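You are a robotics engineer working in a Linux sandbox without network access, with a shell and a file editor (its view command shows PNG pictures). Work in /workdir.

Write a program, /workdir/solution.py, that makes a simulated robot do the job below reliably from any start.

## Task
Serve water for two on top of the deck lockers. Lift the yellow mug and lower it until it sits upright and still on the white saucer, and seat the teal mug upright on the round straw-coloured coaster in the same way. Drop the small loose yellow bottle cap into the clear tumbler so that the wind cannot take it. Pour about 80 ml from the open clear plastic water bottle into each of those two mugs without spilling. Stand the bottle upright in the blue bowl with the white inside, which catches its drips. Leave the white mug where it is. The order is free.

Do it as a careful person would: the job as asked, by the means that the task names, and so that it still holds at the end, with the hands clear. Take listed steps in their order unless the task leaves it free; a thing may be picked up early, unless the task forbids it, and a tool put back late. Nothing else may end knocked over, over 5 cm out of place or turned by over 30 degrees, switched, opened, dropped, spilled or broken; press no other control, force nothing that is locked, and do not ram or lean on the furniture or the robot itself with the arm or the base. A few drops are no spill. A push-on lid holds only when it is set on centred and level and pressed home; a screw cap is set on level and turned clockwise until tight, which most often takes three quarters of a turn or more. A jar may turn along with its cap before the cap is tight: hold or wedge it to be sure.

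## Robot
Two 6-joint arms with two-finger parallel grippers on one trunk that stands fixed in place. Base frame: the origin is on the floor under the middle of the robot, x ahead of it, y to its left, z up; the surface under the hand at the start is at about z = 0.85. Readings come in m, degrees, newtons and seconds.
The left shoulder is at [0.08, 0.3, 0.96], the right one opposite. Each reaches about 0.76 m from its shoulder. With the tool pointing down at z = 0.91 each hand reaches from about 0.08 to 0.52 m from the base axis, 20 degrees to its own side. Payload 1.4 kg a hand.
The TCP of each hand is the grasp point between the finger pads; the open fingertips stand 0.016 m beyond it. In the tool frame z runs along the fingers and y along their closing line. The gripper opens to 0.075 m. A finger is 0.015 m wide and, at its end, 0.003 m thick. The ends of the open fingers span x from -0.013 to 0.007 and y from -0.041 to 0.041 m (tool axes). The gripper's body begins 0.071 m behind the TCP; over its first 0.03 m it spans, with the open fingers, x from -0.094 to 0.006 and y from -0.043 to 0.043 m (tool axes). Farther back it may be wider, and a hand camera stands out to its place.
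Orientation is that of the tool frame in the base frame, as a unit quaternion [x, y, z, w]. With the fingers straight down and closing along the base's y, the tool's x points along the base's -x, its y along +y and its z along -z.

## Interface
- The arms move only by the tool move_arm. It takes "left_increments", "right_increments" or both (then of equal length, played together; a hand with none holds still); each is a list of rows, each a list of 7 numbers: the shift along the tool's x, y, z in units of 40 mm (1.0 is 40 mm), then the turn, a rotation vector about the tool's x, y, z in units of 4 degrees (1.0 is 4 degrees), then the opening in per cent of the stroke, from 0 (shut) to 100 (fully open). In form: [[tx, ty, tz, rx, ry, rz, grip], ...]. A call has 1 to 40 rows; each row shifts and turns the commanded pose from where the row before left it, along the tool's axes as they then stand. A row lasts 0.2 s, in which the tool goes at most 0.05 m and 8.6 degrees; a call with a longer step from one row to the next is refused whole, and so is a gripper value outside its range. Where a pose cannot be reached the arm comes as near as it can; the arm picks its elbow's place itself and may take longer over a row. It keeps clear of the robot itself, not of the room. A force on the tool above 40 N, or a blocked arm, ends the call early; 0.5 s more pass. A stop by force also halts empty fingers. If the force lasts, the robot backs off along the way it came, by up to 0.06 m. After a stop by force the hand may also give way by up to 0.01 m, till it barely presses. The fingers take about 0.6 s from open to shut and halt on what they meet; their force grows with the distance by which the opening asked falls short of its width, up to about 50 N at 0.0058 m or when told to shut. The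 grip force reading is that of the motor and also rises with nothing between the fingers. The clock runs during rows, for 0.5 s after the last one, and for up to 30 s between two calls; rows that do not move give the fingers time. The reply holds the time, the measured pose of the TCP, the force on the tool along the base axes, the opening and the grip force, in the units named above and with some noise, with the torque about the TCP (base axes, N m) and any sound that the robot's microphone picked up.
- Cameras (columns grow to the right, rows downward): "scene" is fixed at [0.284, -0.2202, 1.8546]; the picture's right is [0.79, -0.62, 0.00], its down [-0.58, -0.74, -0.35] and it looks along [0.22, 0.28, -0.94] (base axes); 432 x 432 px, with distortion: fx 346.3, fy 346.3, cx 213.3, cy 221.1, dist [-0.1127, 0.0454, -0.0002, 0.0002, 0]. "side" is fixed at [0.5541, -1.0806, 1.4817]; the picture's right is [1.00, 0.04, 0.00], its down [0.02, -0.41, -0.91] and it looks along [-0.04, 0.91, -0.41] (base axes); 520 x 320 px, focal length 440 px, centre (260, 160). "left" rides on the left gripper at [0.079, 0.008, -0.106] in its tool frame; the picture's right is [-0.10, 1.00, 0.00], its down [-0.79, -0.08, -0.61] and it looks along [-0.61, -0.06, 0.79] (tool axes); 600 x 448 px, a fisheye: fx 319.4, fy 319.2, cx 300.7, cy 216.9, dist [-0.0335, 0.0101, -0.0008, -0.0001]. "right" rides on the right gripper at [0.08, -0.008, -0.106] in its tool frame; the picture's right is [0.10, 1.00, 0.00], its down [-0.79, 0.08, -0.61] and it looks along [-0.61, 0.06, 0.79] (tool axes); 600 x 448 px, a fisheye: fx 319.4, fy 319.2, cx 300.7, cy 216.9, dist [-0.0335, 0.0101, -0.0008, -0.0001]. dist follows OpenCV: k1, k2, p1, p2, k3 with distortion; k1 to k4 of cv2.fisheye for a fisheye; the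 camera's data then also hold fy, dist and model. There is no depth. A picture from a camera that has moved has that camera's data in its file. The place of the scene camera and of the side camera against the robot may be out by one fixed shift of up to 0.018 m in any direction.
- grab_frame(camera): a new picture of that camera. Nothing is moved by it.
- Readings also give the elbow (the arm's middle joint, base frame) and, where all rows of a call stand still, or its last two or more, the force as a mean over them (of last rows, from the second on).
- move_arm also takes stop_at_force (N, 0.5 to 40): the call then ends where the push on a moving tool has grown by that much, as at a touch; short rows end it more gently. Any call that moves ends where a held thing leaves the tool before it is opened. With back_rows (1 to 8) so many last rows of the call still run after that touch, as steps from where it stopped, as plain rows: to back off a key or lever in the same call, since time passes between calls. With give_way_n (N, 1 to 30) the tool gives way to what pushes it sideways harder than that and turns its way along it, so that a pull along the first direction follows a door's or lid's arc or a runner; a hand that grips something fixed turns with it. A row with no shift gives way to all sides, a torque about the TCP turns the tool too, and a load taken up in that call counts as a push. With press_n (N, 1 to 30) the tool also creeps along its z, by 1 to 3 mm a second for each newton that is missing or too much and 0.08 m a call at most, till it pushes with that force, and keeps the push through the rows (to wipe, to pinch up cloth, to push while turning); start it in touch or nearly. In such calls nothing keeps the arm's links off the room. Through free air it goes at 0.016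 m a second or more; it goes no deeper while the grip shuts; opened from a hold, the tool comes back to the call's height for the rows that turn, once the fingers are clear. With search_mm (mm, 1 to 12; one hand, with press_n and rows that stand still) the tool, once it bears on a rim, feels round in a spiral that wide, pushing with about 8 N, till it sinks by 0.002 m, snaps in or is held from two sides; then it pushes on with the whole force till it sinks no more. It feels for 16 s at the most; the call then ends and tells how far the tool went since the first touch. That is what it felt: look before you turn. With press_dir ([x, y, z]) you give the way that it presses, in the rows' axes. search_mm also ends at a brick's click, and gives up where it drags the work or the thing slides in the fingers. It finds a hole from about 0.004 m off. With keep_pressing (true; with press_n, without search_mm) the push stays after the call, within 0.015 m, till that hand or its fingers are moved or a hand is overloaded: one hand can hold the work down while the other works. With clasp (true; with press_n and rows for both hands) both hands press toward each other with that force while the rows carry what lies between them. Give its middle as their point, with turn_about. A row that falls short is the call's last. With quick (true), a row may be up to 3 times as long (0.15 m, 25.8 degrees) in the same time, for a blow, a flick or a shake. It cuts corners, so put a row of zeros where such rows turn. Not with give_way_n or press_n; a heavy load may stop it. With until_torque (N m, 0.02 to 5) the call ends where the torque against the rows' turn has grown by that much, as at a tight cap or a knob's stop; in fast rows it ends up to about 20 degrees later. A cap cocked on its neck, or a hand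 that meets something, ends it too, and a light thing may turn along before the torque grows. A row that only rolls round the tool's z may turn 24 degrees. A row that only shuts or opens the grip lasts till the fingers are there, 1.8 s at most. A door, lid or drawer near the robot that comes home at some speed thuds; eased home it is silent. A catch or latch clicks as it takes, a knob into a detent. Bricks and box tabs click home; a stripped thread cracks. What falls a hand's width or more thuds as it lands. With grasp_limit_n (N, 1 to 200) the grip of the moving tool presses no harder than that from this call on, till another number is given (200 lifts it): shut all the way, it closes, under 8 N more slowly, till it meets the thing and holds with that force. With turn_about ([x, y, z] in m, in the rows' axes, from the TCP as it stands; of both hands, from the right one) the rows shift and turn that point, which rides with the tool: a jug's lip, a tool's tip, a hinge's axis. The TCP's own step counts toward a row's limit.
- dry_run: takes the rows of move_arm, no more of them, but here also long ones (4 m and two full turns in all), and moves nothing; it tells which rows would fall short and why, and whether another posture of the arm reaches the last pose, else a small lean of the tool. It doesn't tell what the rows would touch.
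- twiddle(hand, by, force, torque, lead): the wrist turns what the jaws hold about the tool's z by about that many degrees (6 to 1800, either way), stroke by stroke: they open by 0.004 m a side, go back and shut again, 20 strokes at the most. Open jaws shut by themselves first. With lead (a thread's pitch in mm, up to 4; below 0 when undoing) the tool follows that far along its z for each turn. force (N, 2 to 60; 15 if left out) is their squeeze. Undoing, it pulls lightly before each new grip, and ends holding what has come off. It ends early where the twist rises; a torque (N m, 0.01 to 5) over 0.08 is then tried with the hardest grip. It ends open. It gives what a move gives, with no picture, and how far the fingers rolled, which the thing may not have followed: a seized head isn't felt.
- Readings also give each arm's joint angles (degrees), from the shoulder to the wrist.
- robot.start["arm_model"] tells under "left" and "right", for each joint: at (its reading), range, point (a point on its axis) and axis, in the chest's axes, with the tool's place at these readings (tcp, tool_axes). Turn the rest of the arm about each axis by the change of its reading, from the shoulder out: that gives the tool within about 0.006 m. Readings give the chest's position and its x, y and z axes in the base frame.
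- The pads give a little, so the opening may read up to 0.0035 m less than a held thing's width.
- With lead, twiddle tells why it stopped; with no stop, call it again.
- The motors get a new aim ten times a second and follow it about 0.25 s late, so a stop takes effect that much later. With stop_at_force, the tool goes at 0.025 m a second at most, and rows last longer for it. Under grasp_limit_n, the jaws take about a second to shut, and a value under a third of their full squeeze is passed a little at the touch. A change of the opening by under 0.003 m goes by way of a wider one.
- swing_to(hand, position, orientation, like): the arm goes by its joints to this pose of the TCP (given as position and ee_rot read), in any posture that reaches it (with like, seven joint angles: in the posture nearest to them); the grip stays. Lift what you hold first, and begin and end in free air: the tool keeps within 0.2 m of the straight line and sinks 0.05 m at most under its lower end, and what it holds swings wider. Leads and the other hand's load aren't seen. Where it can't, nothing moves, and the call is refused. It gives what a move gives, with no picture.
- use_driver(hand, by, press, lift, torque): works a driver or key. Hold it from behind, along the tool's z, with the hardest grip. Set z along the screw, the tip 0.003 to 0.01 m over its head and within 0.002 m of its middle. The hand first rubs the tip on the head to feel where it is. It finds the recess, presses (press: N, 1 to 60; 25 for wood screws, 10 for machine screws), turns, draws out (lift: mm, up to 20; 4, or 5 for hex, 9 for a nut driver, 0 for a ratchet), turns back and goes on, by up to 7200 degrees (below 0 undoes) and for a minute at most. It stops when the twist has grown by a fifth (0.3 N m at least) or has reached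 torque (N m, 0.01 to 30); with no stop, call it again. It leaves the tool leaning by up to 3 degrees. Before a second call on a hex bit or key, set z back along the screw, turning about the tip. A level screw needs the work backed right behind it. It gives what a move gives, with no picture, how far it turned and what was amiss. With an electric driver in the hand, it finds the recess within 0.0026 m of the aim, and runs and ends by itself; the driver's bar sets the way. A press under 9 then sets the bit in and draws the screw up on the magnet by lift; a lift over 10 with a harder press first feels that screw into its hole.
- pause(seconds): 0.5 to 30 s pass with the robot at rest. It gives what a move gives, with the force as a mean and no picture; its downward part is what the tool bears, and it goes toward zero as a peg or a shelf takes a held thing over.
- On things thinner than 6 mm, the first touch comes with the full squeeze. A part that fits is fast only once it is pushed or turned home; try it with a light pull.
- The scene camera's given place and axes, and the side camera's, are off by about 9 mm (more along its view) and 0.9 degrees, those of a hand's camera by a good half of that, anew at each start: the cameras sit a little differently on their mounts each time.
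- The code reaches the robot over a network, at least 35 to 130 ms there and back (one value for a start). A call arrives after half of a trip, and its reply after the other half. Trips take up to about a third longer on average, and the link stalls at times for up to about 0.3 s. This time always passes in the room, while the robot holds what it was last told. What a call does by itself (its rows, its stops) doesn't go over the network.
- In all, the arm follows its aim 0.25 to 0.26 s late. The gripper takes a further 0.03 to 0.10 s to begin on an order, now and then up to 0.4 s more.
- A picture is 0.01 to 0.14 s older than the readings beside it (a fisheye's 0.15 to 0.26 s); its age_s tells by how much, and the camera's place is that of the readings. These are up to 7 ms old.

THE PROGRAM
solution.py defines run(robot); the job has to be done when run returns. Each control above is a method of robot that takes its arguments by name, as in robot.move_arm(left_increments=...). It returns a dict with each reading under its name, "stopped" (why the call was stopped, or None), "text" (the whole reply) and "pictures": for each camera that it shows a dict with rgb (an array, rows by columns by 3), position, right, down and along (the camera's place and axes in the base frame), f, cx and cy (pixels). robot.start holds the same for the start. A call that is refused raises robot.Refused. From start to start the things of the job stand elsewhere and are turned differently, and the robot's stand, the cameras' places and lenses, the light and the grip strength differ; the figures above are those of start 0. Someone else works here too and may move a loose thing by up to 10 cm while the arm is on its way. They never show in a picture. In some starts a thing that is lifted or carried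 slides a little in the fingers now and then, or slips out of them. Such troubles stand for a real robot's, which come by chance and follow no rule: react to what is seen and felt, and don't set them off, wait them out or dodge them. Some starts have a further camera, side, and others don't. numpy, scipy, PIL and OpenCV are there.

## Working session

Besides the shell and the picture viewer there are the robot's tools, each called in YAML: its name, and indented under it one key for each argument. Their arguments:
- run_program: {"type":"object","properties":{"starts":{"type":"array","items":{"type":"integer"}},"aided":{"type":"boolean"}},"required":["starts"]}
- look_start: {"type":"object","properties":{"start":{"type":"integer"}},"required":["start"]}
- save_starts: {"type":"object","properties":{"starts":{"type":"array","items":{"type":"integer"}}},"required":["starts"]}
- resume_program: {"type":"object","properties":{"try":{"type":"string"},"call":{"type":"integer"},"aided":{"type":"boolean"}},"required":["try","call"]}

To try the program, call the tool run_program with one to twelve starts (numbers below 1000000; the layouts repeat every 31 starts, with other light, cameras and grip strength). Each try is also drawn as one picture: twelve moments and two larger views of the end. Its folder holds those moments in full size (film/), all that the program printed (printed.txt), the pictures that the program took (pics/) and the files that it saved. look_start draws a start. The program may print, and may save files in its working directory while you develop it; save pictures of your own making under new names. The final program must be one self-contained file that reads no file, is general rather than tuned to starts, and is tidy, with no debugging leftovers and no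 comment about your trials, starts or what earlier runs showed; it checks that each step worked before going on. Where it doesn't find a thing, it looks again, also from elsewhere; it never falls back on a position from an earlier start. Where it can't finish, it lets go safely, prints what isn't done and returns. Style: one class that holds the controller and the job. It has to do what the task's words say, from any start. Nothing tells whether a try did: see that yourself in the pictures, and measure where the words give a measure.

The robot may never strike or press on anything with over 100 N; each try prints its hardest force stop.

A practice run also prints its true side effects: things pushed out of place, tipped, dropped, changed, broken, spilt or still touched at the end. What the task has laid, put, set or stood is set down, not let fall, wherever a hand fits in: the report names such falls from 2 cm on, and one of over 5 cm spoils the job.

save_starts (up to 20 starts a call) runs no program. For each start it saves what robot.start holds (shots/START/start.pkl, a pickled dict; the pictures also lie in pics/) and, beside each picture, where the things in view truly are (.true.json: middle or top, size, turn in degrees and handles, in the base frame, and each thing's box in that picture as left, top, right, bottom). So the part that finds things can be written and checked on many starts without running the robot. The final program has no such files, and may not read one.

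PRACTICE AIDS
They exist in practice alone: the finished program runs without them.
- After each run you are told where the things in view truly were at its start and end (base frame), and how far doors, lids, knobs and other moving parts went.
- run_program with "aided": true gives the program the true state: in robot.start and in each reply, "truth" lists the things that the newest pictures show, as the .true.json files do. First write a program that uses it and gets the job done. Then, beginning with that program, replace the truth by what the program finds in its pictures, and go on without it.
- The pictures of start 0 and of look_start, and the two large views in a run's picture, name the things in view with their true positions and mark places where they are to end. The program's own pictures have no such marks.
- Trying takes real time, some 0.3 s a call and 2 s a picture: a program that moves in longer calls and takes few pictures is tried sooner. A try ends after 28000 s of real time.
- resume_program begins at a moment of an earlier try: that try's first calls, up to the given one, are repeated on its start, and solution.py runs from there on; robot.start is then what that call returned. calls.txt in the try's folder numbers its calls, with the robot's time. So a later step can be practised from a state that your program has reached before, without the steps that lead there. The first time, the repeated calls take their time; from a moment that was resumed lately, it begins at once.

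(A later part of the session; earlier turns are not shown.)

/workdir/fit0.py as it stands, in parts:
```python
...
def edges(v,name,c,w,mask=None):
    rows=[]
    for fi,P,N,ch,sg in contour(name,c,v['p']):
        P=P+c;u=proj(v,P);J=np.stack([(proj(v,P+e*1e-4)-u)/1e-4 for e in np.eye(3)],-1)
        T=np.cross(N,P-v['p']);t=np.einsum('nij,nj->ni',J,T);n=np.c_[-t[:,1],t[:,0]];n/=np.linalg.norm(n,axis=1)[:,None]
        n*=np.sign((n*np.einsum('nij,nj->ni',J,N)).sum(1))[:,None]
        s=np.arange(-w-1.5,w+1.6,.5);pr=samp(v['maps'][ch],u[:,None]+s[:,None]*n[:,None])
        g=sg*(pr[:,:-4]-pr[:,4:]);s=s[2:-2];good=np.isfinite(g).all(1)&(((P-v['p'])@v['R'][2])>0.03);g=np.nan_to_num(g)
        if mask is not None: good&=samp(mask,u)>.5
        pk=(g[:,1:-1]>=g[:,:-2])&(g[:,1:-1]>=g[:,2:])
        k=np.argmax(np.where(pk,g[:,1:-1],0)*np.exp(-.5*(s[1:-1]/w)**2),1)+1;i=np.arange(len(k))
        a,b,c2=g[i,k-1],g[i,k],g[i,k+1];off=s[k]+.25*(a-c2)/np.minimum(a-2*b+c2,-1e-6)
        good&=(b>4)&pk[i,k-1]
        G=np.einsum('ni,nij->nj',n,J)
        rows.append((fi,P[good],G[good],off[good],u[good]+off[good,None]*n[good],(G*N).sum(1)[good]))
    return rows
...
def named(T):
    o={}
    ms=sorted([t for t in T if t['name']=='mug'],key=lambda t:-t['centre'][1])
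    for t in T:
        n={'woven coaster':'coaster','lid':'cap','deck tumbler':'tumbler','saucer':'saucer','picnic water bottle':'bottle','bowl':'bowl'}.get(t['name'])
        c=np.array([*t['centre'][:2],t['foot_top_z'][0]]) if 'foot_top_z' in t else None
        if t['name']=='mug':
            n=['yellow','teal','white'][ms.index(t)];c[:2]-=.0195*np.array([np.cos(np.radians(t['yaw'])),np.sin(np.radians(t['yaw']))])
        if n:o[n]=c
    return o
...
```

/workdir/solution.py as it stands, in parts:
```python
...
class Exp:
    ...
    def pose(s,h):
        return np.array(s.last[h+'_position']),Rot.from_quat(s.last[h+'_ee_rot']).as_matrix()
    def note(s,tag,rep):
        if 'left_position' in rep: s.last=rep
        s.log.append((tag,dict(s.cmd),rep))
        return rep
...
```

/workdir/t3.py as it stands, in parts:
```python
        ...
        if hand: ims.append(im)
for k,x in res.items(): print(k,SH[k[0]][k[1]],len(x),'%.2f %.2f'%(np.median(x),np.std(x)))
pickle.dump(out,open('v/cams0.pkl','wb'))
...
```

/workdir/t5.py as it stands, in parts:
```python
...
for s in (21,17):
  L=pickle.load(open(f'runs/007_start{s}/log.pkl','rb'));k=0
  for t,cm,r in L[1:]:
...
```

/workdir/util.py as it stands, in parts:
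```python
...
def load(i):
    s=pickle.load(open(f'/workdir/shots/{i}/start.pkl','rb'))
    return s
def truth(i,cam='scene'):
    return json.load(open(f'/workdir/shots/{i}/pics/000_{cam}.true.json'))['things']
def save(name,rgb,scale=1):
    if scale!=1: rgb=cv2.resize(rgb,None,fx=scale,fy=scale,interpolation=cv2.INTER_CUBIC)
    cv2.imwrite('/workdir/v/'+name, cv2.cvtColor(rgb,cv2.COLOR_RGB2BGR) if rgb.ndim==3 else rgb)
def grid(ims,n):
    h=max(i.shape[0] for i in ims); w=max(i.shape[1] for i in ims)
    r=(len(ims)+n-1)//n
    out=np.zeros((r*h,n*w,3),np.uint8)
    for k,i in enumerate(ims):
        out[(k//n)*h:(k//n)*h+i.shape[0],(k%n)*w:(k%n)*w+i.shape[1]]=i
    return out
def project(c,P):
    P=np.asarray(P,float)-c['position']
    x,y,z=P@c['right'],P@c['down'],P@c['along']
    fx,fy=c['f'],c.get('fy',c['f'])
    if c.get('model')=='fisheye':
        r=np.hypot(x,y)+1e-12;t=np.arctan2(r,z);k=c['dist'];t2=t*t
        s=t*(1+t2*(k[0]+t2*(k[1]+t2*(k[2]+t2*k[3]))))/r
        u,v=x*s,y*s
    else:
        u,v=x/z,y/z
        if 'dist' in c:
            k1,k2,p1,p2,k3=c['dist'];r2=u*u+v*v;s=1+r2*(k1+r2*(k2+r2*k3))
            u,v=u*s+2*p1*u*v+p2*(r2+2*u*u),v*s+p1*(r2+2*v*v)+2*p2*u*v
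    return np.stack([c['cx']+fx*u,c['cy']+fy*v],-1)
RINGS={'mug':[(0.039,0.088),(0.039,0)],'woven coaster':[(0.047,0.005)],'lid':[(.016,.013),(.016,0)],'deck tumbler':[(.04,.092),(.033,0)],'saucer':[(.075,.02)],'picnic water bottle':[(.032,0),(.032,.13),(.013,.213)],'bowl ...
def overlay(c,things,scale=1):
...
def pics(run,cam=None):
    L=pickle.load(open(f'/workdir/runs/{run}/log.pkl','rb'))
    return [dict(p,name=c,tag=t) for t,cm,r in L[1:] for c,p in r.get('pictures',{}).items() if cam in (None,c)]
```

View /workdir/v/b.png

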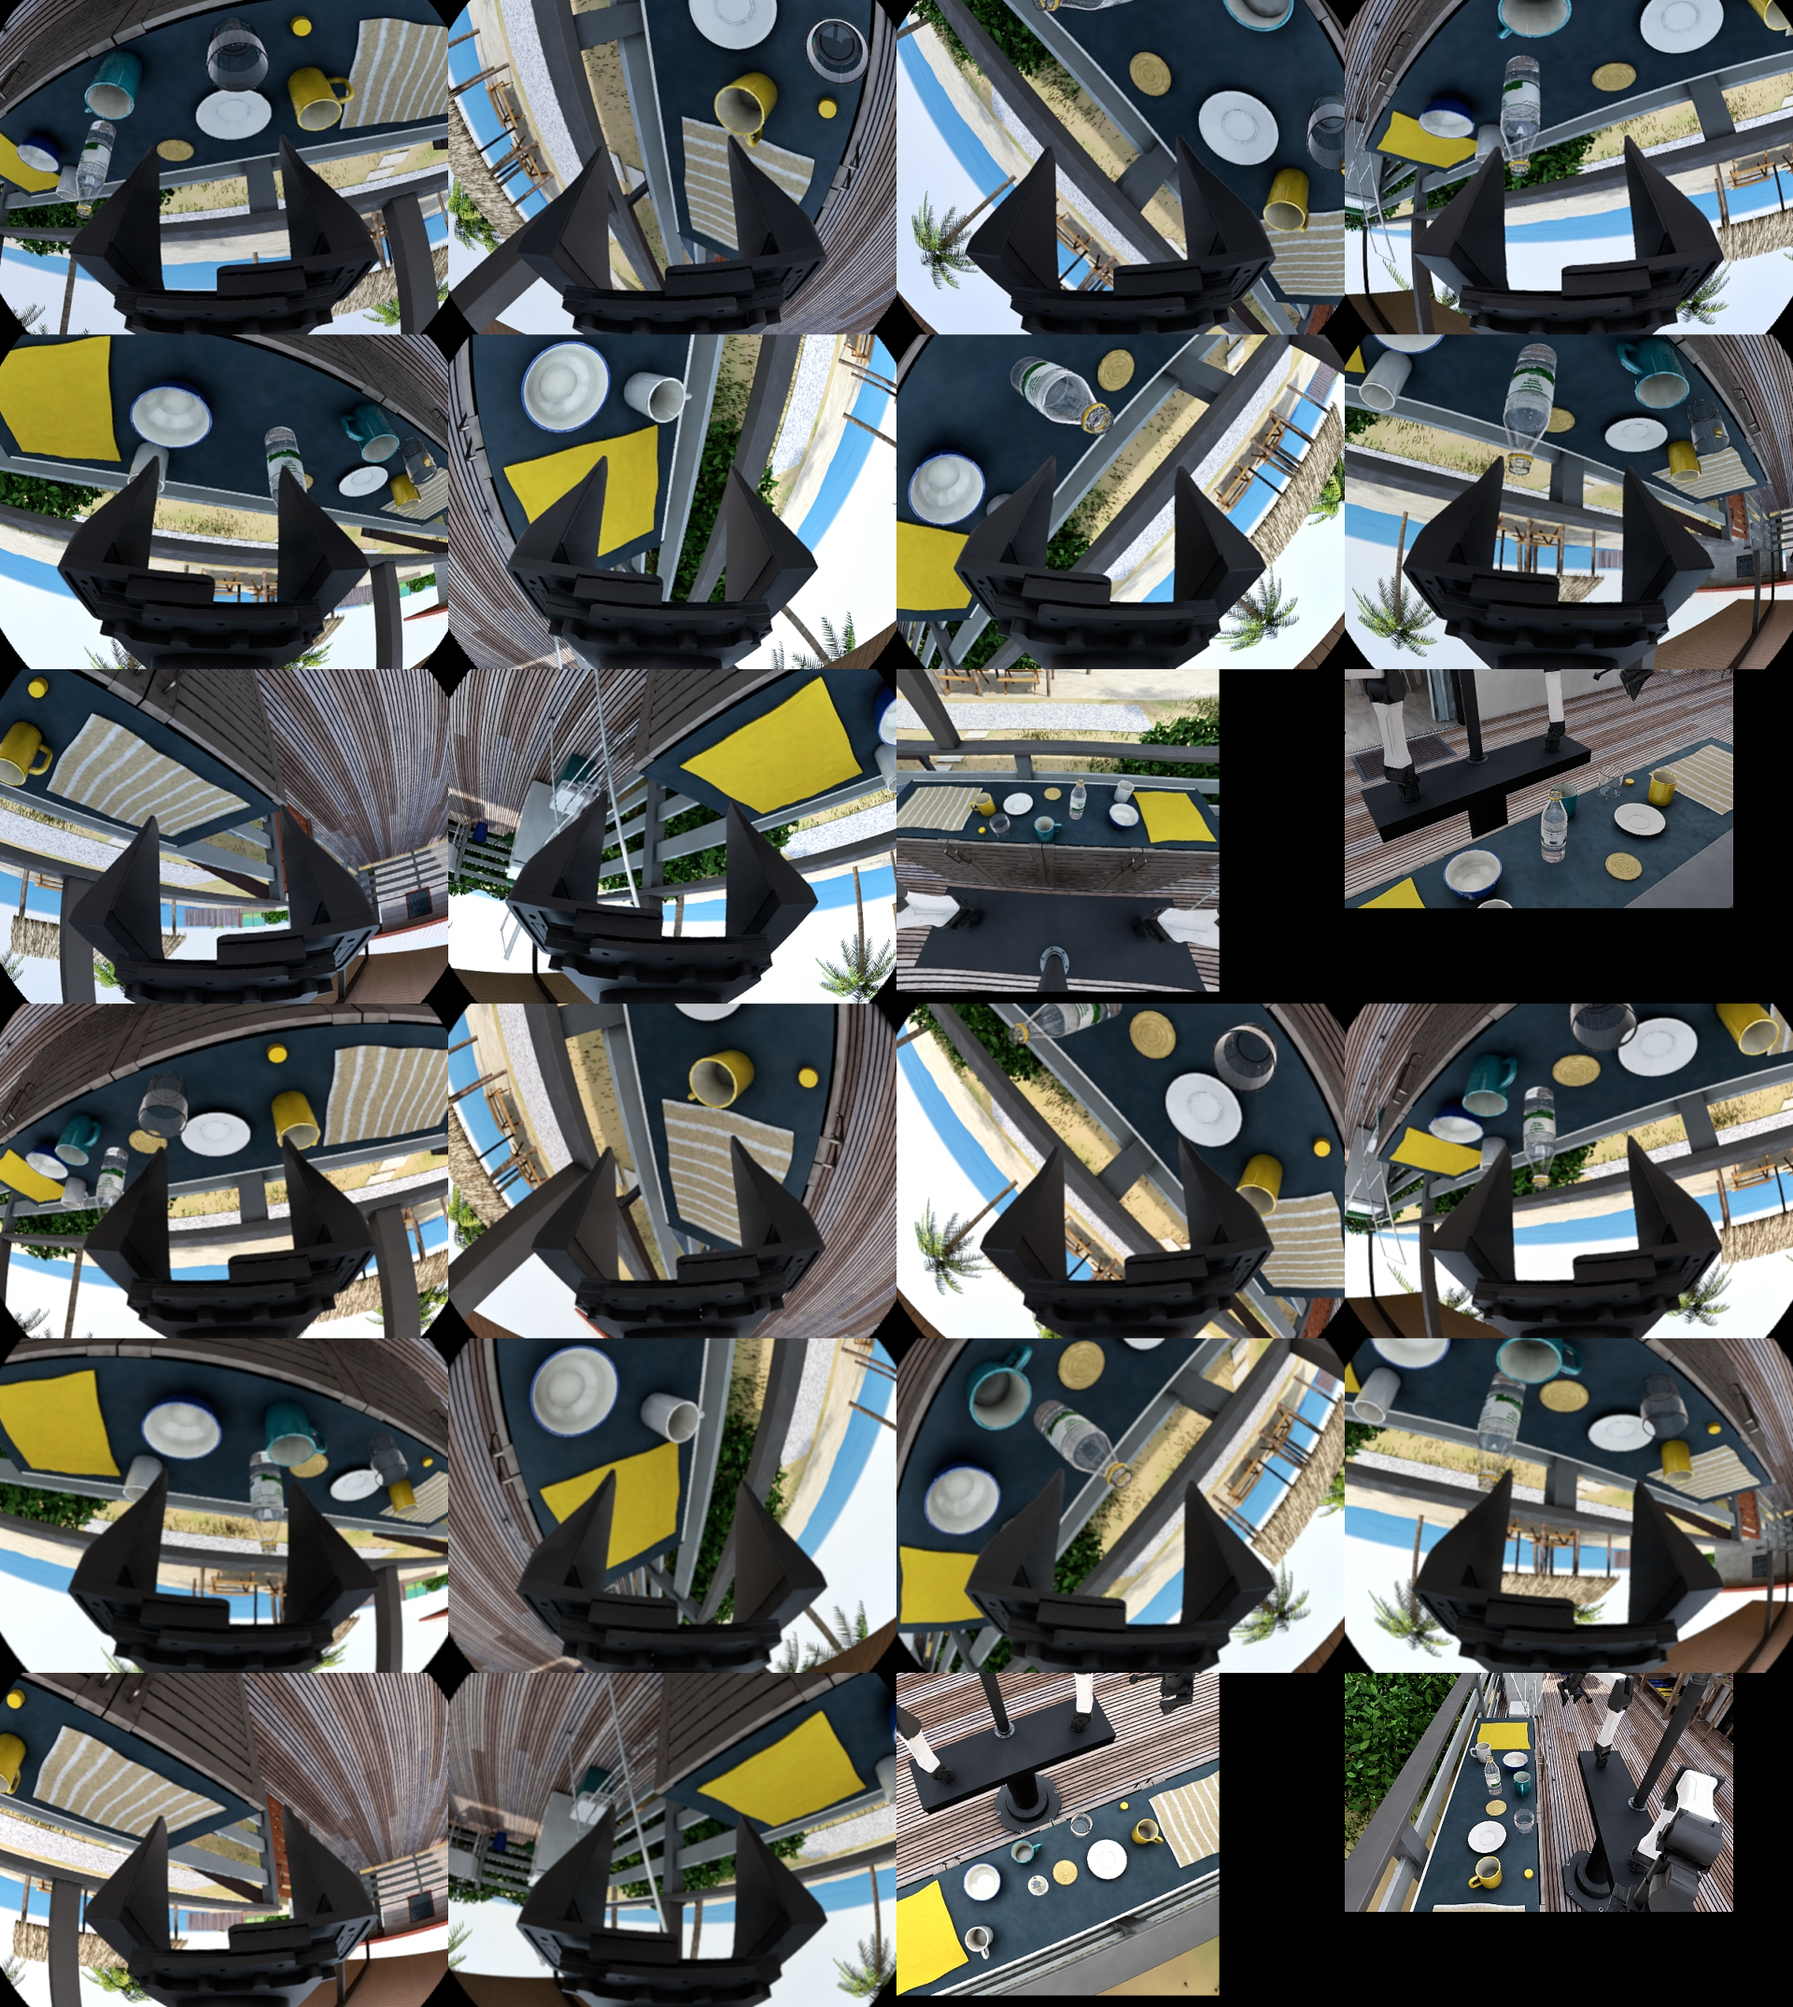

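```bash
mkdir -p /workdir/src && cd /workdir/src && cat > a_const.py <<'E'
"""Serves water for two on the deck lockers.

The things are tracked by fitting their outlines to the pictures.  The same filter estimates where the
cameras and the hands truly are, so every grasp and placing is aimed by sight just before it is made.
Lengths are in metres and angles in radians.  A pose is (x, y, z, azimuth, pitch, roll) of a TCP.
"""
import cv2
import numpy as np
from scipy.spatial.transform import Rotation

DEG = np.pi / 180
UP = np.array([0.0, 0.0, 1.0])
TOP = 0.85
SIDE = {"left": 1, "right": -1}

# The arms.  Joints are ordered base, shoulder, elbow, wrist pitch, wrist yaw, roll.
BASE = np.array([0.06, 0.3, 0.96])
UPPER_ARM, FOREARM, WRIST = 0.264, np.array([-0.06, 0.245]), 0.074
TOOL = np.array([0.044, 0.0, 0.1663])
JOINT_LOW = np.array([-120, -60, 16, -87, -87, -117]) * DEG
JOINT_HIGH = np.array([120, 110, 170, 87, 87, 117]) * DEG
STIFFNESS = np.array([80.0, 80.0, 80.0, 10.0, 10.0, 10.0])
STROKE = 0.075

# Spheres (x, y, z, radius) round a finger, with y counted from its pad, and round the rest of a hand.
FINGER = np.array([[-0.001, 0.002, 0.009, 0.008], [-0.004, 0.007, -0.012, 0.011], [-0.008, 0.011, -0.033, 0.015],
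                   [-0.011, 0.016, -0.052, 0.019], [-0.048, 0.012, -0.048, 0.020]])
PALM = np.array([[-0.012, 0.022, -0.075, 0.024], [-0.012, -0.022, -0.075, 0.024], [-0.08, 0.022, -0.072, 0.026],
                 [-0.08, -0.022, -0.072, 0.026], [-0.044, 0, -0.11, 0.035], [-0.044, 0, -0.166, 0.04],
                 [0.015, 0, -0.117, 0.012], [0.048, 0, -0.117, 0.012], [0.083, 0, -0.115, 0.018]])
# Corners of a finger, and its two edges as the hand's camera sees them, from the tip back.
FINGER_HULL = np.array([[0.007, 0, 0.017], [-0.01, 0, 0.017], [0.007, 0.004, 0.017], [-0.066, 0, -0.04],
                        [-0.1, 0, -0.06], [0.007, 0, -0.06], [0.007, 0.034, -0.06], [0.007, 0.018, -0.022]])
FINGER_EDGES = np.array([[[-0.0100, 0, 0.0130], [-0.0160, 0, 0.0060], [-0.0240, 0, -0.0020], [-0.0320, 0, -0.0100],
                          [-0.0400, 0, -0.0180]],
                         [[0.006, 0.0030, 0.012], [0.006, 0.0060, 0.004], [0.006, 0.0090, -0.004],
                          [0.006, 0.0120, -0.012], [0.006, 0.0150, -0.020]]])

# Colour channels: weights of red, green and blue, and the step that makes a clear edge.
CHANNELS = {"yellow": ([0.5, 0.5, -1.0], 40), "teal": ([-0.6, 1.0, -0.4], 12), "white": ([0.6, 0.4, 0.0], 40),
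            "red": ([1.0, 0.0, 0.0], 20), "green": ([-0.5, 1.0, -0.5], 10), "pale": ([1.0, 0.0, -0.45], 12),
            "blue": ([-0.5, -0.5, 1.0], 25)}

# Outlines: (kind, radius, height, channel, sign).  A "ring" is seen whole, "top" and "foot" are the arcs that
# bound a body, "face" is an arc across its front, "side" its two flanks; sign 1 is stronger inside or above.
OUTLINES = {
    "saucer": [("ring", 0.075, 0.019, "white", 1)],
    "bowl": [("ring", 0.064, 0.058, "red", 1), ("ring", 0.0645, 0.058, "blue", -1)],
    "coaster": [("ring", 0.047, 0.003, "yellow", 1)],
    "yellow mug": [("top", 0.039, 0.087, "yellow", 1), ("side", 0.038, (0.01, 0.08), "yellow", 1),
                   ("foot", 0.0375, 0.003, "yellow", 1), ("ring", 0.0345, 0.087, "yellow", -1)],
    "teal mug": [("top", 0.039, 0.087, "teal", 1), ("side", 0.038, (0.01, 0.08), "teal", 1),
                 ("foot", 0.0375, 0.003, "teal", 1), ("ring", 0.0345, 0.087, "teal", -1)],
    "white mug": [("top", 0.039, 0.087, "white", 1), ("side", 0.038, (0.01, 0.08), "white", 1),
                  ("foot", 0.0375, 0.003, "white", 1)],
    "bottle": [("side", 0.032, (0.01, 0.135), "pale", 1), ("foot", 0.031, 0.003, "pale", 1),
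               ("face", 0.032, 0.06, "green", 1)],
    "tumbler": [("top", 0.039, 0.091, "pale", 1), ("side", 0.038, (0.06, 0.088), "pale", 1),
                ("foot", 0.037, 0.056, "pale", 1)],
    "cap": [("top", 0.016, 0.012, "yellow", 1), ("foot", 0.016, 0.001, "yellow", 1)],
}
# Bodies as upright cylinders (radius, height).
BODIES = {"saucer": [(0.075, 0.02)], "bowl": [(0.068, 0.059)], "coaster": [(0.047, 0.005)],
          "yellow mug": [(0.039, 0.088)], "teal mug": [(0.039, 0.088)], "white mug": [(0.039, 0.088)],
          "bottle": [(0.032, 0.16), (0.02, 0.213)], "tumbler": [(0.04, 0.092)], "cap": [(0.016, 0.013)]}
MUGS = ("yellow mug", "teal mug", "white mug")
HANDLE = np.array([[0.050, 0.072], [0.063, 0.069], [0.072, 0.058], [0.072, 0.044], [0.064, 0.030], [0.050, 0.022]])

E
cat > b_kin.py <<'E'

class WaterService:
    """The controller and the job."""

    def __init__(self, robot):
        self.robot = robot
        self.reply = robot.start
        self.random = np.random.default_rng(1)
        self.fixed = [name for name in ("scene", "side") if name in robot.start["pictures"]]
        self.command = {hand: self.reading(hand) for hand in SIDE}
        self.trim = {hand: np.zeros(6) for hand in SIDE}
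        self.opening = {hand: STROKE for hand in SIDE}
        self.held = {hand: None for hand in SIDE}
        self.weight = {hand: 0.0 for hand in SIDE}
        self.start_filter()

    # ------------------------------------------------------------------ geometry

    @staticmethod
    def turn(axis, angle):
        """Rotation matrices about the x, y or z axis."""
        angle = np.asarray(angle, float)
        matrix = np.zeros(angle.shape + (3, 3))
        i, j = (axis + 1) % 3, (axis + 2) % 3
        matrix[..., axis, axis] = 1
        matrix[..., i, i] = matrix[..., j, j] = np.cos(angle)
        matrix[..., j, i] = np.sin(angle)
        matrix[..., i, j] = -np.sin(angle)
        return matrix

    @staticmethod
    def unit(vectors):
        return vectors / (np.linalg.norm(vectors, axis=-1, keepdims=True) + 1e-12)

    @staticmethod
    def heading(azimuth):
        return np.stack([np.cos(azimuth), np.sin(azimuth), np.zeros_like(azimuth)], -1)

    def axes(self, pose):
        return self.turn(2, pose[..., 3]) @ self.turn(1, pose[..., 4] + np.pi / 2) @ self.turn(2, pose[..., 5])

    @staticmethod
    def as_pose(position, axes):
        azimuth = np.arctan2(axes[..., 1, 2], axes[..., 0, 2])
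        pitch = -np.arcsin(np.clip(axes[..., 2, 2], -1, 1))
        roll = np.arctan2(axes[..., 2, 1], -axes[..., 2, 0])
        return np.concatenate([position, np.stack([azimuth, pitch, roll], -1)], -1)

    def forward(self, hand, joints, links=False):
        """The TCP's position and axes at these joint angles, or the spheres round the arm's links."""
        base, shoulder, elbow, pitch, yaw, roll = np.moveaxis(joints, -1, 0)
        plane = self.turn(2, base)
        upper, fore = plane @ self.turn(1, shoulder), plane @ self.turn(1, shoulder + elbow)
        link = plane @ self.turn(1, shoulder + elbow + pitch - np.pi / 2)
        at_shoulder = BASE * [1, SIDE[hand], 1] + 0.02 * plane[..., 0]
        at_elbow = at_shoulder + UPPER_ARM * upper[..., 2]
        at_pitch = at_elbow + FOREARM[0] * fore[..., 0] + FOREARM[1] * fore[..., 2]
        at_wrist = at_pitch + WRIST * link[..., 0]
        if links:
            bend = at_elbow + FOREARM[0] * fore[..., 0] + 0.05 * fore[..., 2]
            centres = [at_shoulder + k * (at_elbow - at_shoulder) for k in (0.25, 0.5, 0.75, 1)]
            centres += [bend + k * (at_pitch - bend) for k in (0, 0.25, 0.5, 0.75, 1)]
            centres = np.stack(centres + [at_wrist + 0.07 * link[..., 2]], -2)
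            return centres, np.array([0.045, 0.045, 0.045, 0.055, 0.045, 0.04, 0.038, 0.038, 0.042, 0.038])
        axes = link @ self.turn(2, yaw) @ self.turn(1, np.pi / 2) @ self.turn(2, roll)
        return at_wrist + axes @ TOOL, axes

    def inverse(self, hand, position, axes):
        """Joint angles for a TCP pose, and how far they keep from the limits (negative: out of reach)."""
        wrist = position - axes @ TOOL - BASE * [1, SIDE[hand], 1]
        base = np.arctan2(wrist[..., 1], wrist[..., 0])
        local = self.turn(2, -base) @ axes
        yaw = np.arcsin(np.clip(local[..., 1, 2], -1, 1))
        dip = np.arctan2(-local[..., 2, 2], local[..., 0, 2])
        roll = np.arctan2(local[..., 1, 0], local[..., 1, 1])
        out = np.hypot(wrist[..., 0], wrist[..., 1]) - 0.02 - WRIST * np.cos(dip)
        rise = wrist[..., 2] + WRIST * np.sin(dip)
        fore = np.hypot(*FOREARM)
        cosine = (out ** 2 + rise ** 2 - UPPER_ARM ** 2 - fore ** 2) / (2 * UPPER_ARM * fore)
        bend = np.arccos(np.clip(cosine, -1, 1))
        shoulder = np.arctan2(out, rise) - np.arctan2(fore * np.sin(bend), UPPER_ARM + fore * np.cos(bend))
        elbow = bend + np.arctan2(-FOREARM[0], FOREARM[1])
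        joints = np.stack([base, shoulder, elbow, dip + np.pi / 2 - shoulder - elbow, yaw, roll], -1)
        room = np.minimum(joints - JOINT_LOW, JOINT_HIGH - joints).min(-1)
        return joints, np.minimum(room, 2 * (0.99 - cosine))

    def reading(self, hand):
        return np.array(self.reply[hand + "_position"]), Rotation.from_quat(self.reply[hand + "_ee_rot"]).as_matrix()

    def read_joints(self, hand):
        return self.inverse(hand, *self.reading(hand))[0]

    def true_frame(self, hand, joints=None):
        """Where the TCP truly is at these read joint angles, by default the present ones."""
        error = self.state[self.slot[hand]]
        joints = self.read_joints(hand) if joints is None else joints
        position, axes = self.forward(hand, joints + error[:6] + error[6:12])
        return position + error[12:], axes

    def true_pose(self, hand):
        return self.as_pose(*self.true_frame(hand))

    def joints_for(self, hand, pose):
        """The joint readings at which the TCP truly has this pose, and their room to the limits."""
        error = self.state[self.slot[hand]]
        joints, room = self.inverse(hand, pose[..., :3] - error[12:], self.axes(pose))
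        joints = joints - error[:6] - error[6:12]
        return joints, np.minimum(room, np.minimum(joints - JOINT_LOW, JOINT_HIGH - joints).min(-1))

    @staticmethod
    def both_fingers(points, opening):
        """Points given from one pad, as they lie on the two fingers."""
        moved = np.array(points, float)
        moved[..., 1] += opening / 2
        mirrored = moved.copy()
        mirrored[..., 1] *= -1
        return np.concatenate([moved, mirrored])

E
cat > c_see.py <<'E'
    # ------------------------------------------------------------------ pictures

    def start_filter(self):
        """One Gaussian state: the things' feet, the fixed cameras' errors, and each arm's joint offsets,
        backlash and shift."""
        arm = np.r_[np.array([1, 1.5, 2, 2, 2, 2.5, 0.3, 0.3, 0.4, 1.2, 1, 1]) * DEG, [0.008] * 3]
        spreads = {name: np.array([1.0, 1.0, 1e-4]) for name in OUTLINES}
        spreads.update({name: np.r_[[0.014] * 3, [1.0 * DEG] * 3] for name in self.fixed})
        spreads.update({hand: arm for hand in SIDE})
        ends = np.cumsum([len(spread) for spread in spreads.values()])
        self.slot = {name: slice(end - len(spreads[name]), end) for name, end in zip(spreads, ends)}
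        self.spread = np.concatenate(list(spreads.values()))
        self.state, self.covariance = np.zeros(ends[-1]), np.diag(self.spread ** 2)
        self.known, self.handle, self.views, self.mount, self.seen_at = [], {}, {}, {}, {}
        for hand in SIDE:
            picture, (position, axes) = self.robot.start["pictures"][hand], self.reading(hand)
            self.mount[hand] = [(picture["position"] - position) @ axes, axes.T @ self.picture_axes(picture)]
            self.seen_at[hand] = self.read_joints(hand)

    def foot(self, name):
        return self.state[self.slot[name]].copy()

    def put(self, name, foot, spread=0.01, height_spread=1e-4):
        """Starts tracking a thing afresh at this place."""
        slot = self.slot[name]
        self.state[slot] = foot
        self.covariance[slot, :] = self.covariance[:, slot] = 0
        self.covariance[slot, slot] = np.diag(np.square([spread, spread, height_spread]))
        if name not in self.known:
            self.known.append(name)

    def forget(self, name):
        if name in self.known:
            self.known.remove(name)

    @staticmethod
    def picture_axes(picture):
        return Rotation.from_matrix(np.array([picture["right"], picture["down"], picture["along"]]).T).as_matrix()

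    def snap(self, camera):
        """Takes a picture and notes how the robot stood in it."""
        picture = self.robot.grab_frame(camera=camera)["pictures"][camera]
        view = dict(picture, camera=camera, maps={}, image=picture["rgb"].astype(np.float32),
                    joints={hand: self.read_joints(hand) for hand in SIDE},
                    widths={hand: self.reply[hand + "_width"] for hand in SIDE})
        self.place_camera(view)
        self.views[camera] = view
        return view

    def camera_frame(self, view):
        camera = view["camera"]
        if camera in SIDE:
            position, axes = self.true_frame(camera, view["joints"][camera])
            return position + axes @ self.mount[camera][0], axes @ self.mount[camera][1]
        error = self.state[self.slot[camera]]
        return view["position"] + error[:3], Rotation.from_rotvec(error[3:]).as_matrix() @ self.picture_axes(view)

    def place_camera(self, view):
        view["eye"], view["axes"] = self.camera_frame(view)

    def camera_jacobian(self, view):
        """How the camera shifts and turns with each of its entries in the state."""
        slot, columns = self.slot[view["camera"]], []
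        eye, axes = self.camera_frame(view)
        for index in range(slot.start, slot.stop):
            self.state[index] += 1e-5
            moved, turned = self.camera_frame(view)
            self.state[index] -= 1e-5
            change = turned @ axes.T
            columns.append(np.r_[moved - eye, change[2, 1], change[0, 2], change[1, 0]] / 1e-5)
        return np.array(columns).T

    @staticmethod
    def lens(view, rays):
        """Pixels of rays given in the camera's axes."""
        x, y, z = np.moveaxis(rays, -1, 0)
        k = [float(value) for value in view.get("dist", np.zeros(5))]
        if view.get("model") == "fisheye":
            radius = np.hypot(x, y) + 1e-9
            angle = np.minimum(np.arctan2(radius, z), 1.7)
            square = angle * angle
            scale = angle * (1 + square * (k[0] + square * (k[1] + square * (k[2] + square * k[3])))) / radius
            u, v = x * scale, y * scale
        else:
            depth = np.maximum(z, 1e-3)
            x, y = np.clip(x / depth, -2, 2), np.clip(y / depth, -2, 2)
            square = x * x + y * y
            scale = 1 + square * (k[0] + square * (k[1] + square * k[4]))
            u = x * scale + 2 * k[2] * x * y + k[3] * (square + 2 * x * x)
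            v = y * scale + k[2] * (square + 2 * y * y) + 2 * k[3] * x * y
        return np.stack([view["cx"] + view["f"] * u, view["cy"] + view.get("fy", view["f"]) * v], -1)

    def project(self, view, points):
        return self.lens(view, (points - view["eye"]) @ view["axes"])

    @staticmethod
    def sample(image, pixels, outside=np.nan):
        flat = pixels.reshape(-1, 2).astype(np.float32)
        padded = np.concatenate([flat, np.zeros((1024 - len(flat) % 1024, 2), np.float32)]).reshape(-1, 1024, 2)
        values = cv2.remap(image, padded, None, cv2.INTER_LINEAR, borderValue=[outside] * 4)
        return values.reshape((-1,) + image.shape[2:])[:len(flat)].reshape(pixels.shape[:-1] + image.shape[2:])

    @staticmethod
    def channel(view, name):
        """A colour channel, in units of a clear edge."""
        if name not in view["maps"]:
            weights, step = CHANNELS[name]
            view["maps"][name] = cv2.GaussianBlur(view["image"] @ np.float32(weights) / step, (0, 0), 0.7)
        return view["maps"][name]

    def thing_frame(self, name, joints=None):
        """A thing's foot and axes, whether it stands or is held."""
        for hand, held in self.held.items():
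            if held and held["name"] == name:
                position, axes = self.true_frame(hand, joints and joints[hand])
                return position + axes @ held["foot"], axes @ held["axes"]
        return self.foot(name), np.eye(3)

    def hull_points(self, name, handle=True):
        """Points whose convex hulls make up a thing, in its own axes."""
        circle = self.heading(np.linspace(0, 2 * np.pi, 20, endpoint=False))
        parts = [np.concatenate([circle * radius + UP * z for z in (0, height / 2, height)])
                 for radius, height in BODIES[name]]
        if name == "bowl":
            parts[0][:20] *= 0.6
        if handle and name in self.handle:
            parts.append(HANDLE[:, :1] * self.heading(self.handle[name]) + HANDLE[:, 1:] * UP)
        return parts

    def free_mask(self, view, name=None, foot=None):
        """Where the picture may show this thing: not the robot, nor things that stand before it."""
        mask = np.ones(view["image"].shape[:2], np.float32)
        mask[view["rgb"].max(-1) < 3] = 0

        def cover(points, border):
            hull = cv2.convexHull(np.clip(self.project(view, points), -3000, 3000).astype(np.int32))
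            cv2.fillConvexPoly(mask, hull, 0)
            cv2.polylines(mask, [hull], True, 0, 2 * border)

        for hand in SIDE:
            position, axes = self.true_frame(hand, view["joints"][hand])
            if hand == view["camera"]:
                for finger in np.split(self.both_fingers(FINGER_HULL, view["widths"][hand]), 2):
                    between = [finger + k * (corner - finger) for corner in finger for k in (0.33, 0.67, 1)]
                    cover(position + np.concatenate(between) @ axes.T, 4)
                plate = [(x, y, z) for x in (0.014, -0.1) for y in np.linspace(-0.07, 0.07, 9) for z in (-0.058, -0.1)]
                cover(position + np.array(plate) @ axes.T, 4)
                continue
            spheres = np.concatenate([self.both_fingers(FINGER, view["widths"][hand]), PALM])
            centres, radii = self.forward(hand, view["joints"][hand], links=True)
            centres = np.concatenate([centres, position + spheres[:, :3] @ axes.T])
            for centre, radius in zip(centres, np.r_[radii, spheres[:, 3]]):
                distance = np.linalg.norm(centre - view["eye"])
                if (centre - view["eye"]) @ view["axes"][:, 2] > 0.2 * distance:
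                    pixel = np.clip(self.project(view, centre), -3000, 3000).astype(int)
                    cv2.circle(mask, pixel.tolist(), int(view["f"] * (radius + 0.008) / distance), 0, -1)
        for other in self.known + [held["name"] for held in self.held.values() if held]:
            there, axes = self.thing_frame(other, view["joints"])
            if other == name or (there - view["eye"]) @ view["axes"][:, 2] < 0:
                continue
            if foot is None or self.hides(other, there, name, foot, view["eye"]):
                for part in self.hull_points(other):
                    cover(there + part @ axes.T, 2)
        return mask

    @staticmethod
    def hides(other, there, name, foot, eye):
        """Whether another thing is the one in front where the two overlap in a picture."""
        if other in ("saucer", "coaster"):
            return False
        if name in ("saucer", "coaster"):
            return True
        if np.hypot(*(there - foot)[:2]) < 0.03:
            return other in ("bowl", "tumbler") or name == "bowl"
        return np.hypot(*(there - eye)[:2]) < np.hypot(*(foot - eye)[:2])

    def outline(self, name, eye):
        """A thing's edges as seen from eyes (..., 3) in its own axes.  For each feature: points, tangents,
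        outward normals, which points show, the channel and its sign."""
        eye = eye[..., None, :]
        facing, distance = np.arctan2(eye[..., 1], eye[..., 0]), np.hypot(eye[..., 0], eye[..., 1])
        features = []
        for kind, radius, height, channel, sign in OUTLINES[name]:
            flank = np.arccos(np.minimum(1, radius / (distance + 1e-9)))
            if kind == "side":
                height = np.tile(np.linspace(*height, 8), 2)
                radial = self.heading(facing + flank * np.repeat([1, -1], 8))
                tangents, outward, shows = UP + 0 * radial, radial, flank + 0 * height > 0.3
            else:
                around = np.linspace(-np.pi, np.pi, 32, endpoint=False)
                radial = self.heading(facing + around)
                tangents, rise, near = np.cross(UP, radial), eye[..., 2] - height, np.abs(around) < flank
                shows = {"ring": rise + 0 * around > 0.15 * distance, "top": near != (rise > 0),
                         "foot": near == (rise > 0), "face": np.abs(around) < flank - 0.25}[kind]
                outward = {"top": radial + UP, "foot": radial - UP, "face": 0 * radial - UP}.get(kind, radial)
            points = radial * radius + np.multiply.outer(height, UP)
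            normals = self.unit(np.cross(tangents, points - eye))
            normals *= np.sign((normals * outward).sum(-1, keepdims=True))
            features.append((points, tangents, normals, shows, channel, sign))
        return features

    def evidence(self, view, name, feet, mask, reach=0.003):
        """For each of these feet: the summed edge evidence and the number of edge points in sight."""
        total = count = 0
        rays = (feet - view["eye"]).astype(np.float32)
        for points, _, normals, shows, channel, sign in self.outline(name, -rays):
            points = points + rays[..., None, :]
            step = normals * np.maximum(reach, 1.5 * np.linalg.norm(rays, axis=-1) / view["f"])[..., None, None]
            inner, outer = (self.lens(view, ((points + k * step) @ view["axes"]).astype(np.float32)) for k in (-1, 1))
            image = self.channel(view, channel)
            contrast = np.tanh(sign * (self.sample(image, inner) - self.sample(image, outer)))
            shows = shows & np.isfinite(contrast) & (self.sample(mask, (inner + outer) / 2, 0) > 0.5)
            total, count = total + np.where(shows, contrast, 0).sum(-1), count + shows.sum(-1)
        return total, count

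    def find_edges(self, view, points, tangents, normals, image, width, mask=None):
        """Looks across an outline for the nearest step down in the image.  Gives the points that found one,
        how their pixels move across the edge as they shift, and how far off they lie."""
        pixels = self.project(view, points)
        slopes = np.stack([self.project(view, points + 1e-5 * axis) - pixels for axis in np.eye(3)], -1) / 1e-5
        along = np.einsum("nij,nj->ni", slopes, tangents)
        across = self.unit(along[:, ::-1] * [1, -1])
        gradients = np.einsum("ni,nij->nj", across, slopes)
        flip = np.sign((gradients * normals).sum(-1, keepdims=True))
        offsets = np.arange(-width - 1.5, width + 1.6, 0.5)
        profiles = self.sample(image, pixels[:, None] + offsets[:, None] * (across * flip)[:, None])
        steps, offsets = np.nan_to_num(profiles[:, :-4] - profiles[:, 4:]), offsets[3:-3]
        peaks = (steps[:, 1:-1] >= steps[:, :-2]) & (steps[:, 1:-1] >= steps[:, 2:])
        merit = np.where(peaks, steps[:, 1:-1], 0) * np.exp(-0.5 * (offsets / width) ** 2)
        best, rows = merit.argmax(1), np.arange(len(points))
        before, peak, after = (steps[rows, best + k] for k in range(3))
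        misses = offsets[best] + 0.25 * (before - after) / np.minimum(before - 2 * peak + after, -1e-6)
        good = (merit[rows, best] > 0.15) & ((points - view["eye"]) @ view["axes"][:, 2] > 0.02)
        if mask is not None:
            good &= self.sample(mask, pixels, 0) > 0.5
        return points[good], (gradients * flip)[good], misses[good]

    def edge_rows(self, view, name, foot, axes, width, mask):
        """All edge measurements of a thing, with their weights."""
        rows = []
        for points, tangents, normals, shows, channel, sign in self.outline(name, (view["eye"] - foot) @ axes):
            points, gradients, misses = self.find_edges(
                view, foot + points[shows] @ axes.T, tangents[shows] @ axes.T, normals[shows] @ axes.T,
                sign * self.channel(view, channel), width, mask)
            doubt = 0.0015 if name in ("bottle", "tumbler") else 0.0008
            variances = (0.5 ** 2 + doubt ** 2 * (gradients ** 2).sum(-1)) * max(1, len(points) / 6)
            rows.append((points, gradients, misses, 1 / variances))
        return [np.concatenate(column) for column in zip(*rows)]

    @staticmethod
    def robust_step(design, misses, weights, information, drift, width):
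        """A Gauss-Newton step that discounts stray edges; drift is how far the prior mean was left."""
        step = np.zeros(design.shape[1])
        for scale in (1.5, 1.0, 0.6, 0.4, 0.4):
            damped = weights / (1 + ((misses - design @ step) / (scale * width)) ** 2)
            normal = information + design.T @ (design * damped[:, None])
            step = np.linalg.solve(normal, design.T @ (misses * damped) - information @ drift)
        return step, normal

    def age(self, view):
        """Lets old knowledge fade: things creep a little, and an arm's backlash changes as it moves."""
        for name in self.known:
            slot = self.slot[name]
            self.covariance[slot, slot] += np.diag([0.0004 ** 2, 0.0004 ** 2, 0])
        hand = view["camera"]
        if hand in SIDE:
            travel = np.abs(view["joints"][hand] - self.seen_at[hand]).max()
            keep = 0.97 * np.exp(-travel / (45 * DEG))
            play = slice(self.slot[hand].start + 6, self.slot[hand].start + 12)
            self.state[play] *= keep
            self.covariance[play, :] *= keep
            self.covariance[:, play] *= keep
            self.covariance[play, play] += np.diag(self.spread[play] ** 2) * (1 - keep ** 2)
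            self.seen_at[hand] = view["joints"][hand]
            self.place_camera(view)

    def align(self, view):
        """Coarse search for the error of the camera's place, within its uncertainty."""
        slot, jacobian = self.slot[view["camera"]], self.camera_jacobian(view)
        root = np.linalg.cholesky(self.covariance[slot, slot])
        edges = []
        for name in self.known:
            foot = self.foot(name)
            mask = self.free_mask(view, name, foot)
            for points, _, normals, shows, channel, sign in self.outline(name, view["eye"] - foot)[:3]:
                shows = shows & (self.sample(mask, self.project(view, foot + points), 0) > 0.5)
                edges.append((foot + points[shows] - view["eye"], normals[shows], sign * self.channel(view, channel)))
        if sum(len(rays) for rays, _, _ in edges) < 20:
            return
        blur = np.sqrt(np.trace((jacobian @ root)[3:] @ (jacobian @ root)[3:].T))
        mean, width = np.zeros(len(root)), 1.3
        for count, reach in ((900, 0.5), (300, 0.3), (300, 0.15)):
            draws = mean + width * self.random.standard_normal((count, len(root)))
            draws[0] = mean
            twists = draws @ (jacobian @ root).T
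            axes = Rotation.from_rotvec(twists[:, 3:]).as_matrix() @ view["axes"]
            scores = -0.5 * (draws @ np.linalg.qr((jacobian @ root).T)[0]) ** 2 @ np.ones(6)
            for rays, normals, image in edges:
                step = normals * np.clip(reach * blur * np.linalg.norm(rays, axis=-1, keepdims=True), 0.003, 0.012)
                inner, outer = (self.sample(image, self.lens(view, ((rays + k * step - twists[:, None, :3]) @ axes)
                                                             .astype(np.float32))) for k in (-1, 1))
                scores += np.nan_to_num(np.tanh(inner - outer)).sum(-1)
            mean, width = draws[scores.argmax()], width * 0.35
        basis = np.linalg.qr((jacobian @ root).T)[0]
        self.state[slot] += root @ basis @ basis.T @ mean
        self.place_camera(view)

    def absorb(self, view, names=None):
        """Updates the filter with the edges in one picture."""
        if names is None:
            self.age(view)
        prior, information = self.state.copy(), np.linalg.inv(self.covariance)
        if names is None:
            self.align(view)
        masks = {name: self.free_mask(view, name, self.foot(name)) for name in names or self.known}
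        for name in list(masks):
            total, count = self.evidence(view, name, self.foot(name), masks[name], 0.005)
            if count < 8 or total < 0.25 * count:
                del masks[name]
        if not masks:
            self.state = prior
            return self.place_camera(view)
        jacobian = self.camera_jacobian(view)
        for width in (7, 4, 3, 2, 2) if view["camera"] in SIDE else (3, 2, 2):
            blocks = []
            for name, mask in masks.items():
                points, gradients, misses, weights = self.edge_rows(view, name, self.foot(name), np.eye(3), width, mask)
                design = np.zeros((len(points), len(prior)))
                design[:, self.slot[name]] = gradients
                design[:, self.slot[view["camera"]]] = \
                    -np.c_[gradients, np.cross(points - view["eye"], gradients)] @ jacobian
                blocks.append((design, misses, weights))
            step, normal = self.robust_step(*map(np.concatenate, zip(*blocks)), information, self.state - prior, width)
            self.state += step
            self.place_camera(view)
        self.covariance = np.linalg.inv(normal)
        self.covariance = (self.covariance + self.covariance.T) / 2

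E
cd .. && cat > mk.py <<'E'
import sys,glob
src=''.join(open(f).read() for f in sorted(glob.glob('/workdir/src/[a-y]_*.py')))
open('/workdir/sol.py','w').write(src)
if len(sys.argv)>1:
    open('/workdir/solution.py','w').write(src+''.join(open(f).read() for f in sys.argv[1:] if f!='clean'))
E
cat > off.py <<'E'
import pickle,numpy as np,cv2,json,time
from sol import *
import sol
from util import save,grid,truth,load
np.set_printoptions(precision=1,suppress=True,linewidth=200)
def named(T):
    o={};y={}
    ms=sorted([t for t in T if t['name']=='mug'],key=lambda t:-t['centre'][1])
    for t in T:
        n={'woven coaster':'coaster','lid':'cap','deck tumbler':'tumbler','saucer':'saucer','picnic water bottle':'bottle','bowl':'bowl'}.get(t['name'])
        c=np.array([*t['centre'][:2],t['foot_top_z'][0]]) if 'foot_top_z' in t else None
        if t['name']=='mug':
            n='yellow mug' if c[1]>.17 else 'teal mug' if c[1]>-.22 else 'white mug';c[:2]-=.0195*np.array([np.cos(np.radians(t['yaw'])),np.sin(np.radians(t['yaw']))]);y[n]=np.radians(t['yaw'])
        if n:o[n]=c
    return o,y
def layout(i):
    T={}
    for c in('scene','side','left','right'):
        for t in truth(i%31,c): T[t['name'],tuple(t['centre'])]=t
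    return named(list(T.values()))
class Fake:
    def __init__(s,start): s.start=start;s.next=None
    def grab_frame(s,camera): return s.next
def replay(run):
    L=pickle.load(open(f'/workdir/runs/{run}/log.pkl','rb'))
    w=WaterService(Fake(L[0][2]))
    def gen():
        for t,cm,r in L[1:]:
            if 'left_position' in r: w.reply=r
            for c in r.get('pictures',{}):
                w.robot.next=r; yield t,w.snap(c)
    return w,gen()
def draw(w,v,scale=1,mask=True):
    im=v['rgb'].copy()
    if mask:
        k=w.known;w.known=[];h=w.held;w.held={};m=w.free_mask(v);w.known=k;w.held=h;im[m<.5]=im[m<.5]*.7+[60,0,60]
    im=cv2.resize(im,None,fx=scale,fy=scale,interpolation=cv2.INTER_CUBIC)
    for n in w.known+[h['name'] for h in w.held.values() if h]:
        f,A=w.thing_frame(n,v['joints']);m=w.free_mask(v,n,f)
        for P,T,N,s,c,sg in w.outline(n,(v['eye']-f)@A):
            u=w.project(v,f+P[s]@A.T);ok=w.sample(m,u,0)>.5
            for q in u[ok]: cv2.circle(im,tuple(np.round(((q+.5)*scale-.5)*16).astype(int)),14,(255,0,0),-1,cv2.LINE_AA,4)
        if n in w.handle:
            for q in w.project(v,f+w.hull_points(n)[-1]@A.T): cv2.circle(im,tuple(np.clip(np.round(q*scale),-999,9999).astype(int)),2,(255,0,255),-1)
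    return im
S12=[0,1,3,5,8,9,12,17,21,24,27,30]
E
python mk.py && cat > t6.py <<'E'
from off import *
import sys
res={};ims=[]
for s in S12:
    w,g=replay(f'007_start{s}');W,Y=layout(s)
    for n,c in W.items(): w.put(n,c,.001)
    w.handle=Y
    for t,v in g:
        if t in('sky','hand') or (t=='park' and v['camera'] in SIDE): continue
        if s==24: w.forget('tumbler')
        for n in w.known: w.put(n,W[n],.0003)
        t0=time.time();w.absorb(v);dt=time.time()-t0
        for n in w.known:
            f=W[n];m=w.free_mask(v,n,f)
            for k,(P,T,N,sh,c,sg) in enumerate(w.outline(n,v['eye']-f)):
                p,G,mi=w.find_edges(v,f+P[sh],T[sh],N[sh],sg*w.channel(v,c),3,m)
                if v['camera'] in SIDE: res.setdefault((n,k),[]).extend(mi/np.linalg.norm(G,axis=1)*1000)
        if s in(8,27): ims.append(draw(w,v))
    print(s,'%.2f'%dt,[(np.degrees(w.state[w.slot[h]][:6]),w.state[w.slot[h]][12:]*1000) for h in SIDE])
for k,x in res.items(): print(k,OUTLINES[k[0]][k[1]],len(x),'%.2f %.2f'%(np.median(x),1.48*np.median(np.abs(x-np.median(x)))))
save('a.png',grid([ims[i] for i in (0,1,2,5,6,7,8,10,12,14,18,23)],3))
E
python t6.py
```

```text
0 0.52 [(array([-0.7, -0.7, -1.3, -0.1, -0.3, -3.4]), array([-3.9,  9.8, -5.4])), (array([-0. , -0.6,  0.1, -1.1, -0.8,  1.1]), array([-4.5, -1.8, -9.9]))]
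1 0.61 [(array([-0.5, -0.6,  0.2,  0.3, -0.1, -2.3]), array([-0.3,  6.8, -5. ])), (array([ 0.1, -0.6, -1.8, -1.7,  1.4,  5.2]), array([-13.6,  -5.1,  -9.2]))]
3 0.55 [(array([-1.5, -0.4, -0.4, -1.1,  1.1, -1.6]), array([-7.2,  7.2, -6.1])), (array([ 0.2, -0.9,  1.3,  0.4,  1.6,  2.6]), array([ 5.5, -3. , -1.9]))]
5 0.74 [(array([-0.2, -0.4, -0.5, -2.2,  1.7, -0.6]), array([-5. , -4. , -0.8])), (array([ 0.8,  0.1, -1.1, -0.2, -1.5, -1.8]), array([-4.4,  1. ,  0.4]))]
8 0.53 [(array([-0.3,  0.5,  0.7,  0.1,  1.1, -0. ]), array([ 2. ,  3.8, -2.2])), (array([-0.4,  0.4, -0.4,  0.1,  1.4, -1.6]), array([0.3, 2.1, 5.6]))]
9 0.91 [(array([-0.7, -0.4, -0.1,  0.3, -0.4,  0.9]), array([-0.1,  4.8,  2.2])), (array([-0.5,  1.3, -1.5, -3.3, -0.5, -0.8]), array([-7.4,  3.7, -3.9]))]
12 0.80 [(array([ 0.2,  2.2, -1.4, -3.9,  2. ,  4. ]), array([-13.6,  -5.2,   1.7])), (array([ 0.8, -0.2,  2.4,  0.8, -2.1,  0.9]), array([ 8.9, -1.6, -1.3]))]
17 0.85 [(array([ 1. ,  1.7,  0.2, -1. ,  0.9, -0.3]), array([-2.1, -2.7,  3.5])), (array([ 0.1, -0.6, -0.3,  0.2, -1. , -2.4]), array([-0.3,  2.9, -3. ]))]
21 0.85 [(array([ 0.1,  0.9,  0. , -1. ,  0.3, -0.3]), array([-0.9,  0.9,  3.4])), (array([-0.2,  0.5, -0.3,  0.2,  1.9, -1. ]), array([-0.2, -1.9,  3.5]))]
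24 0.52 [(array([ 0.8,  1.6,  0.4,  0.9, -0.5, -0.7]), array([7. , 4.3, 4.7])), (array([-0.6,  0.4,  0.4, -0.8,  0.9,  0.3]), array([ 1.7, -1.1, -1. ]))]
27 0.91 [(array([-0.4, -0.7,  0.9,  0.9,  0.7,  0.6]), array([ 4.6,  2.7, -0.9])), (array([-0.3,  0.5, -0.7, -0.4, -0.9,  1.5]), array([-2.2, -1. , -2.3]))]
30 0.86 [(array([ 0.3,  0.5,  0.5, -0.4,  0.4, -1.8]), array([0.2, 1.4, 1.3])), (array([ 1.3, -0.1,  0.3,  0.1, -0.2, -1.9]), array([-0.6,  0.7,  6.5]))]
('teal mug', 0) ('top', 0.039, 0.087, 'teal', 1) 956 1.47 0.91
('teal mug', 1) ('side', 0.038, (0.01, 0.08), 'teal', 1) 766 0.20 1.03
('teal mug', 2) ('foot', 0.0375, 0.003, 'teal', 1) 607 -0.91 0.98
('teal mug', 3) ('ring', 0.0345, 0.087, 'teal', -1) 1725 0.51 0.92
('coaster', 0) ('ring', 0.047, 0.003, 'yellow', 1) 1780 0.31 0.66
('cap', 0) ('top', 0.016, 0.012, 'yellow', 1) 834 -0.83 0.48
('cap', 1) ('foot', 0.016, 0.001, 'yellow', 1) 680 -0.34 0.63
('tumbler', 0) ('top', 0.039, 0.091, 'pale', 1) 918 -1.03 1.36
('tumbler', 1) ('side', 0.038, (0.06, 0.088), 'pale', 1) 815 1.20 1.46
('tumbler', 2) ('foot', 0.037, 0.056, 'pale', 1) 595 2.35 1.39
('yellow mug', 0) ('top', 0.039, 0.087, 'yellow', 1) 812 1.50 1.05
('yellow mug', 1) ('side', 0.038, (0.01, 0.08), 'yellow', 1) 859 -0.05 1.04
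('yellow mug', 2) ('foot', 0.0375, 0.003, 'yellow', 1) 777 -0.01 0.67
('yellow mug', 3) ('ring', 0.0345, 0.087, 'yellow', -1) 1644 -0.20 1.17
('saucer', 0) ('ring', 0.075, 0.019, 'white', 1) 1854 0.16 0.60
('bottle', 0) ('side', 0.032, (0.01, 0.135), 'pale', 1) 860 0.28 0.85
('bottle', 1) ('foot', 0.031, 0.003, 'pale', 1) 733 0.49 0.55
('bottle', 2) ('face', 0.032, 0.06, 'green', 1) 648 -0.71 1.13
('bowl', 0) ('ring', 0.064, 0.058, 'red', 1) 1739 0.35 0.95
('bowl', 1) ('ring', 0.0645, 0.058, 'blue', -1) 1650 -0.84 0.81
('white mug', 0) ('top', 0.039, 0.087, 'white', 1) 506 0.95 0.90
('white mug', 1) ('side', 0.038, (0.01, 0.08), 'white', 1) 574 0.35 1.04
('white mug', 2) ('foot', 0.0375, 0.003, 'white', 1) 580 0.13 0.72
```

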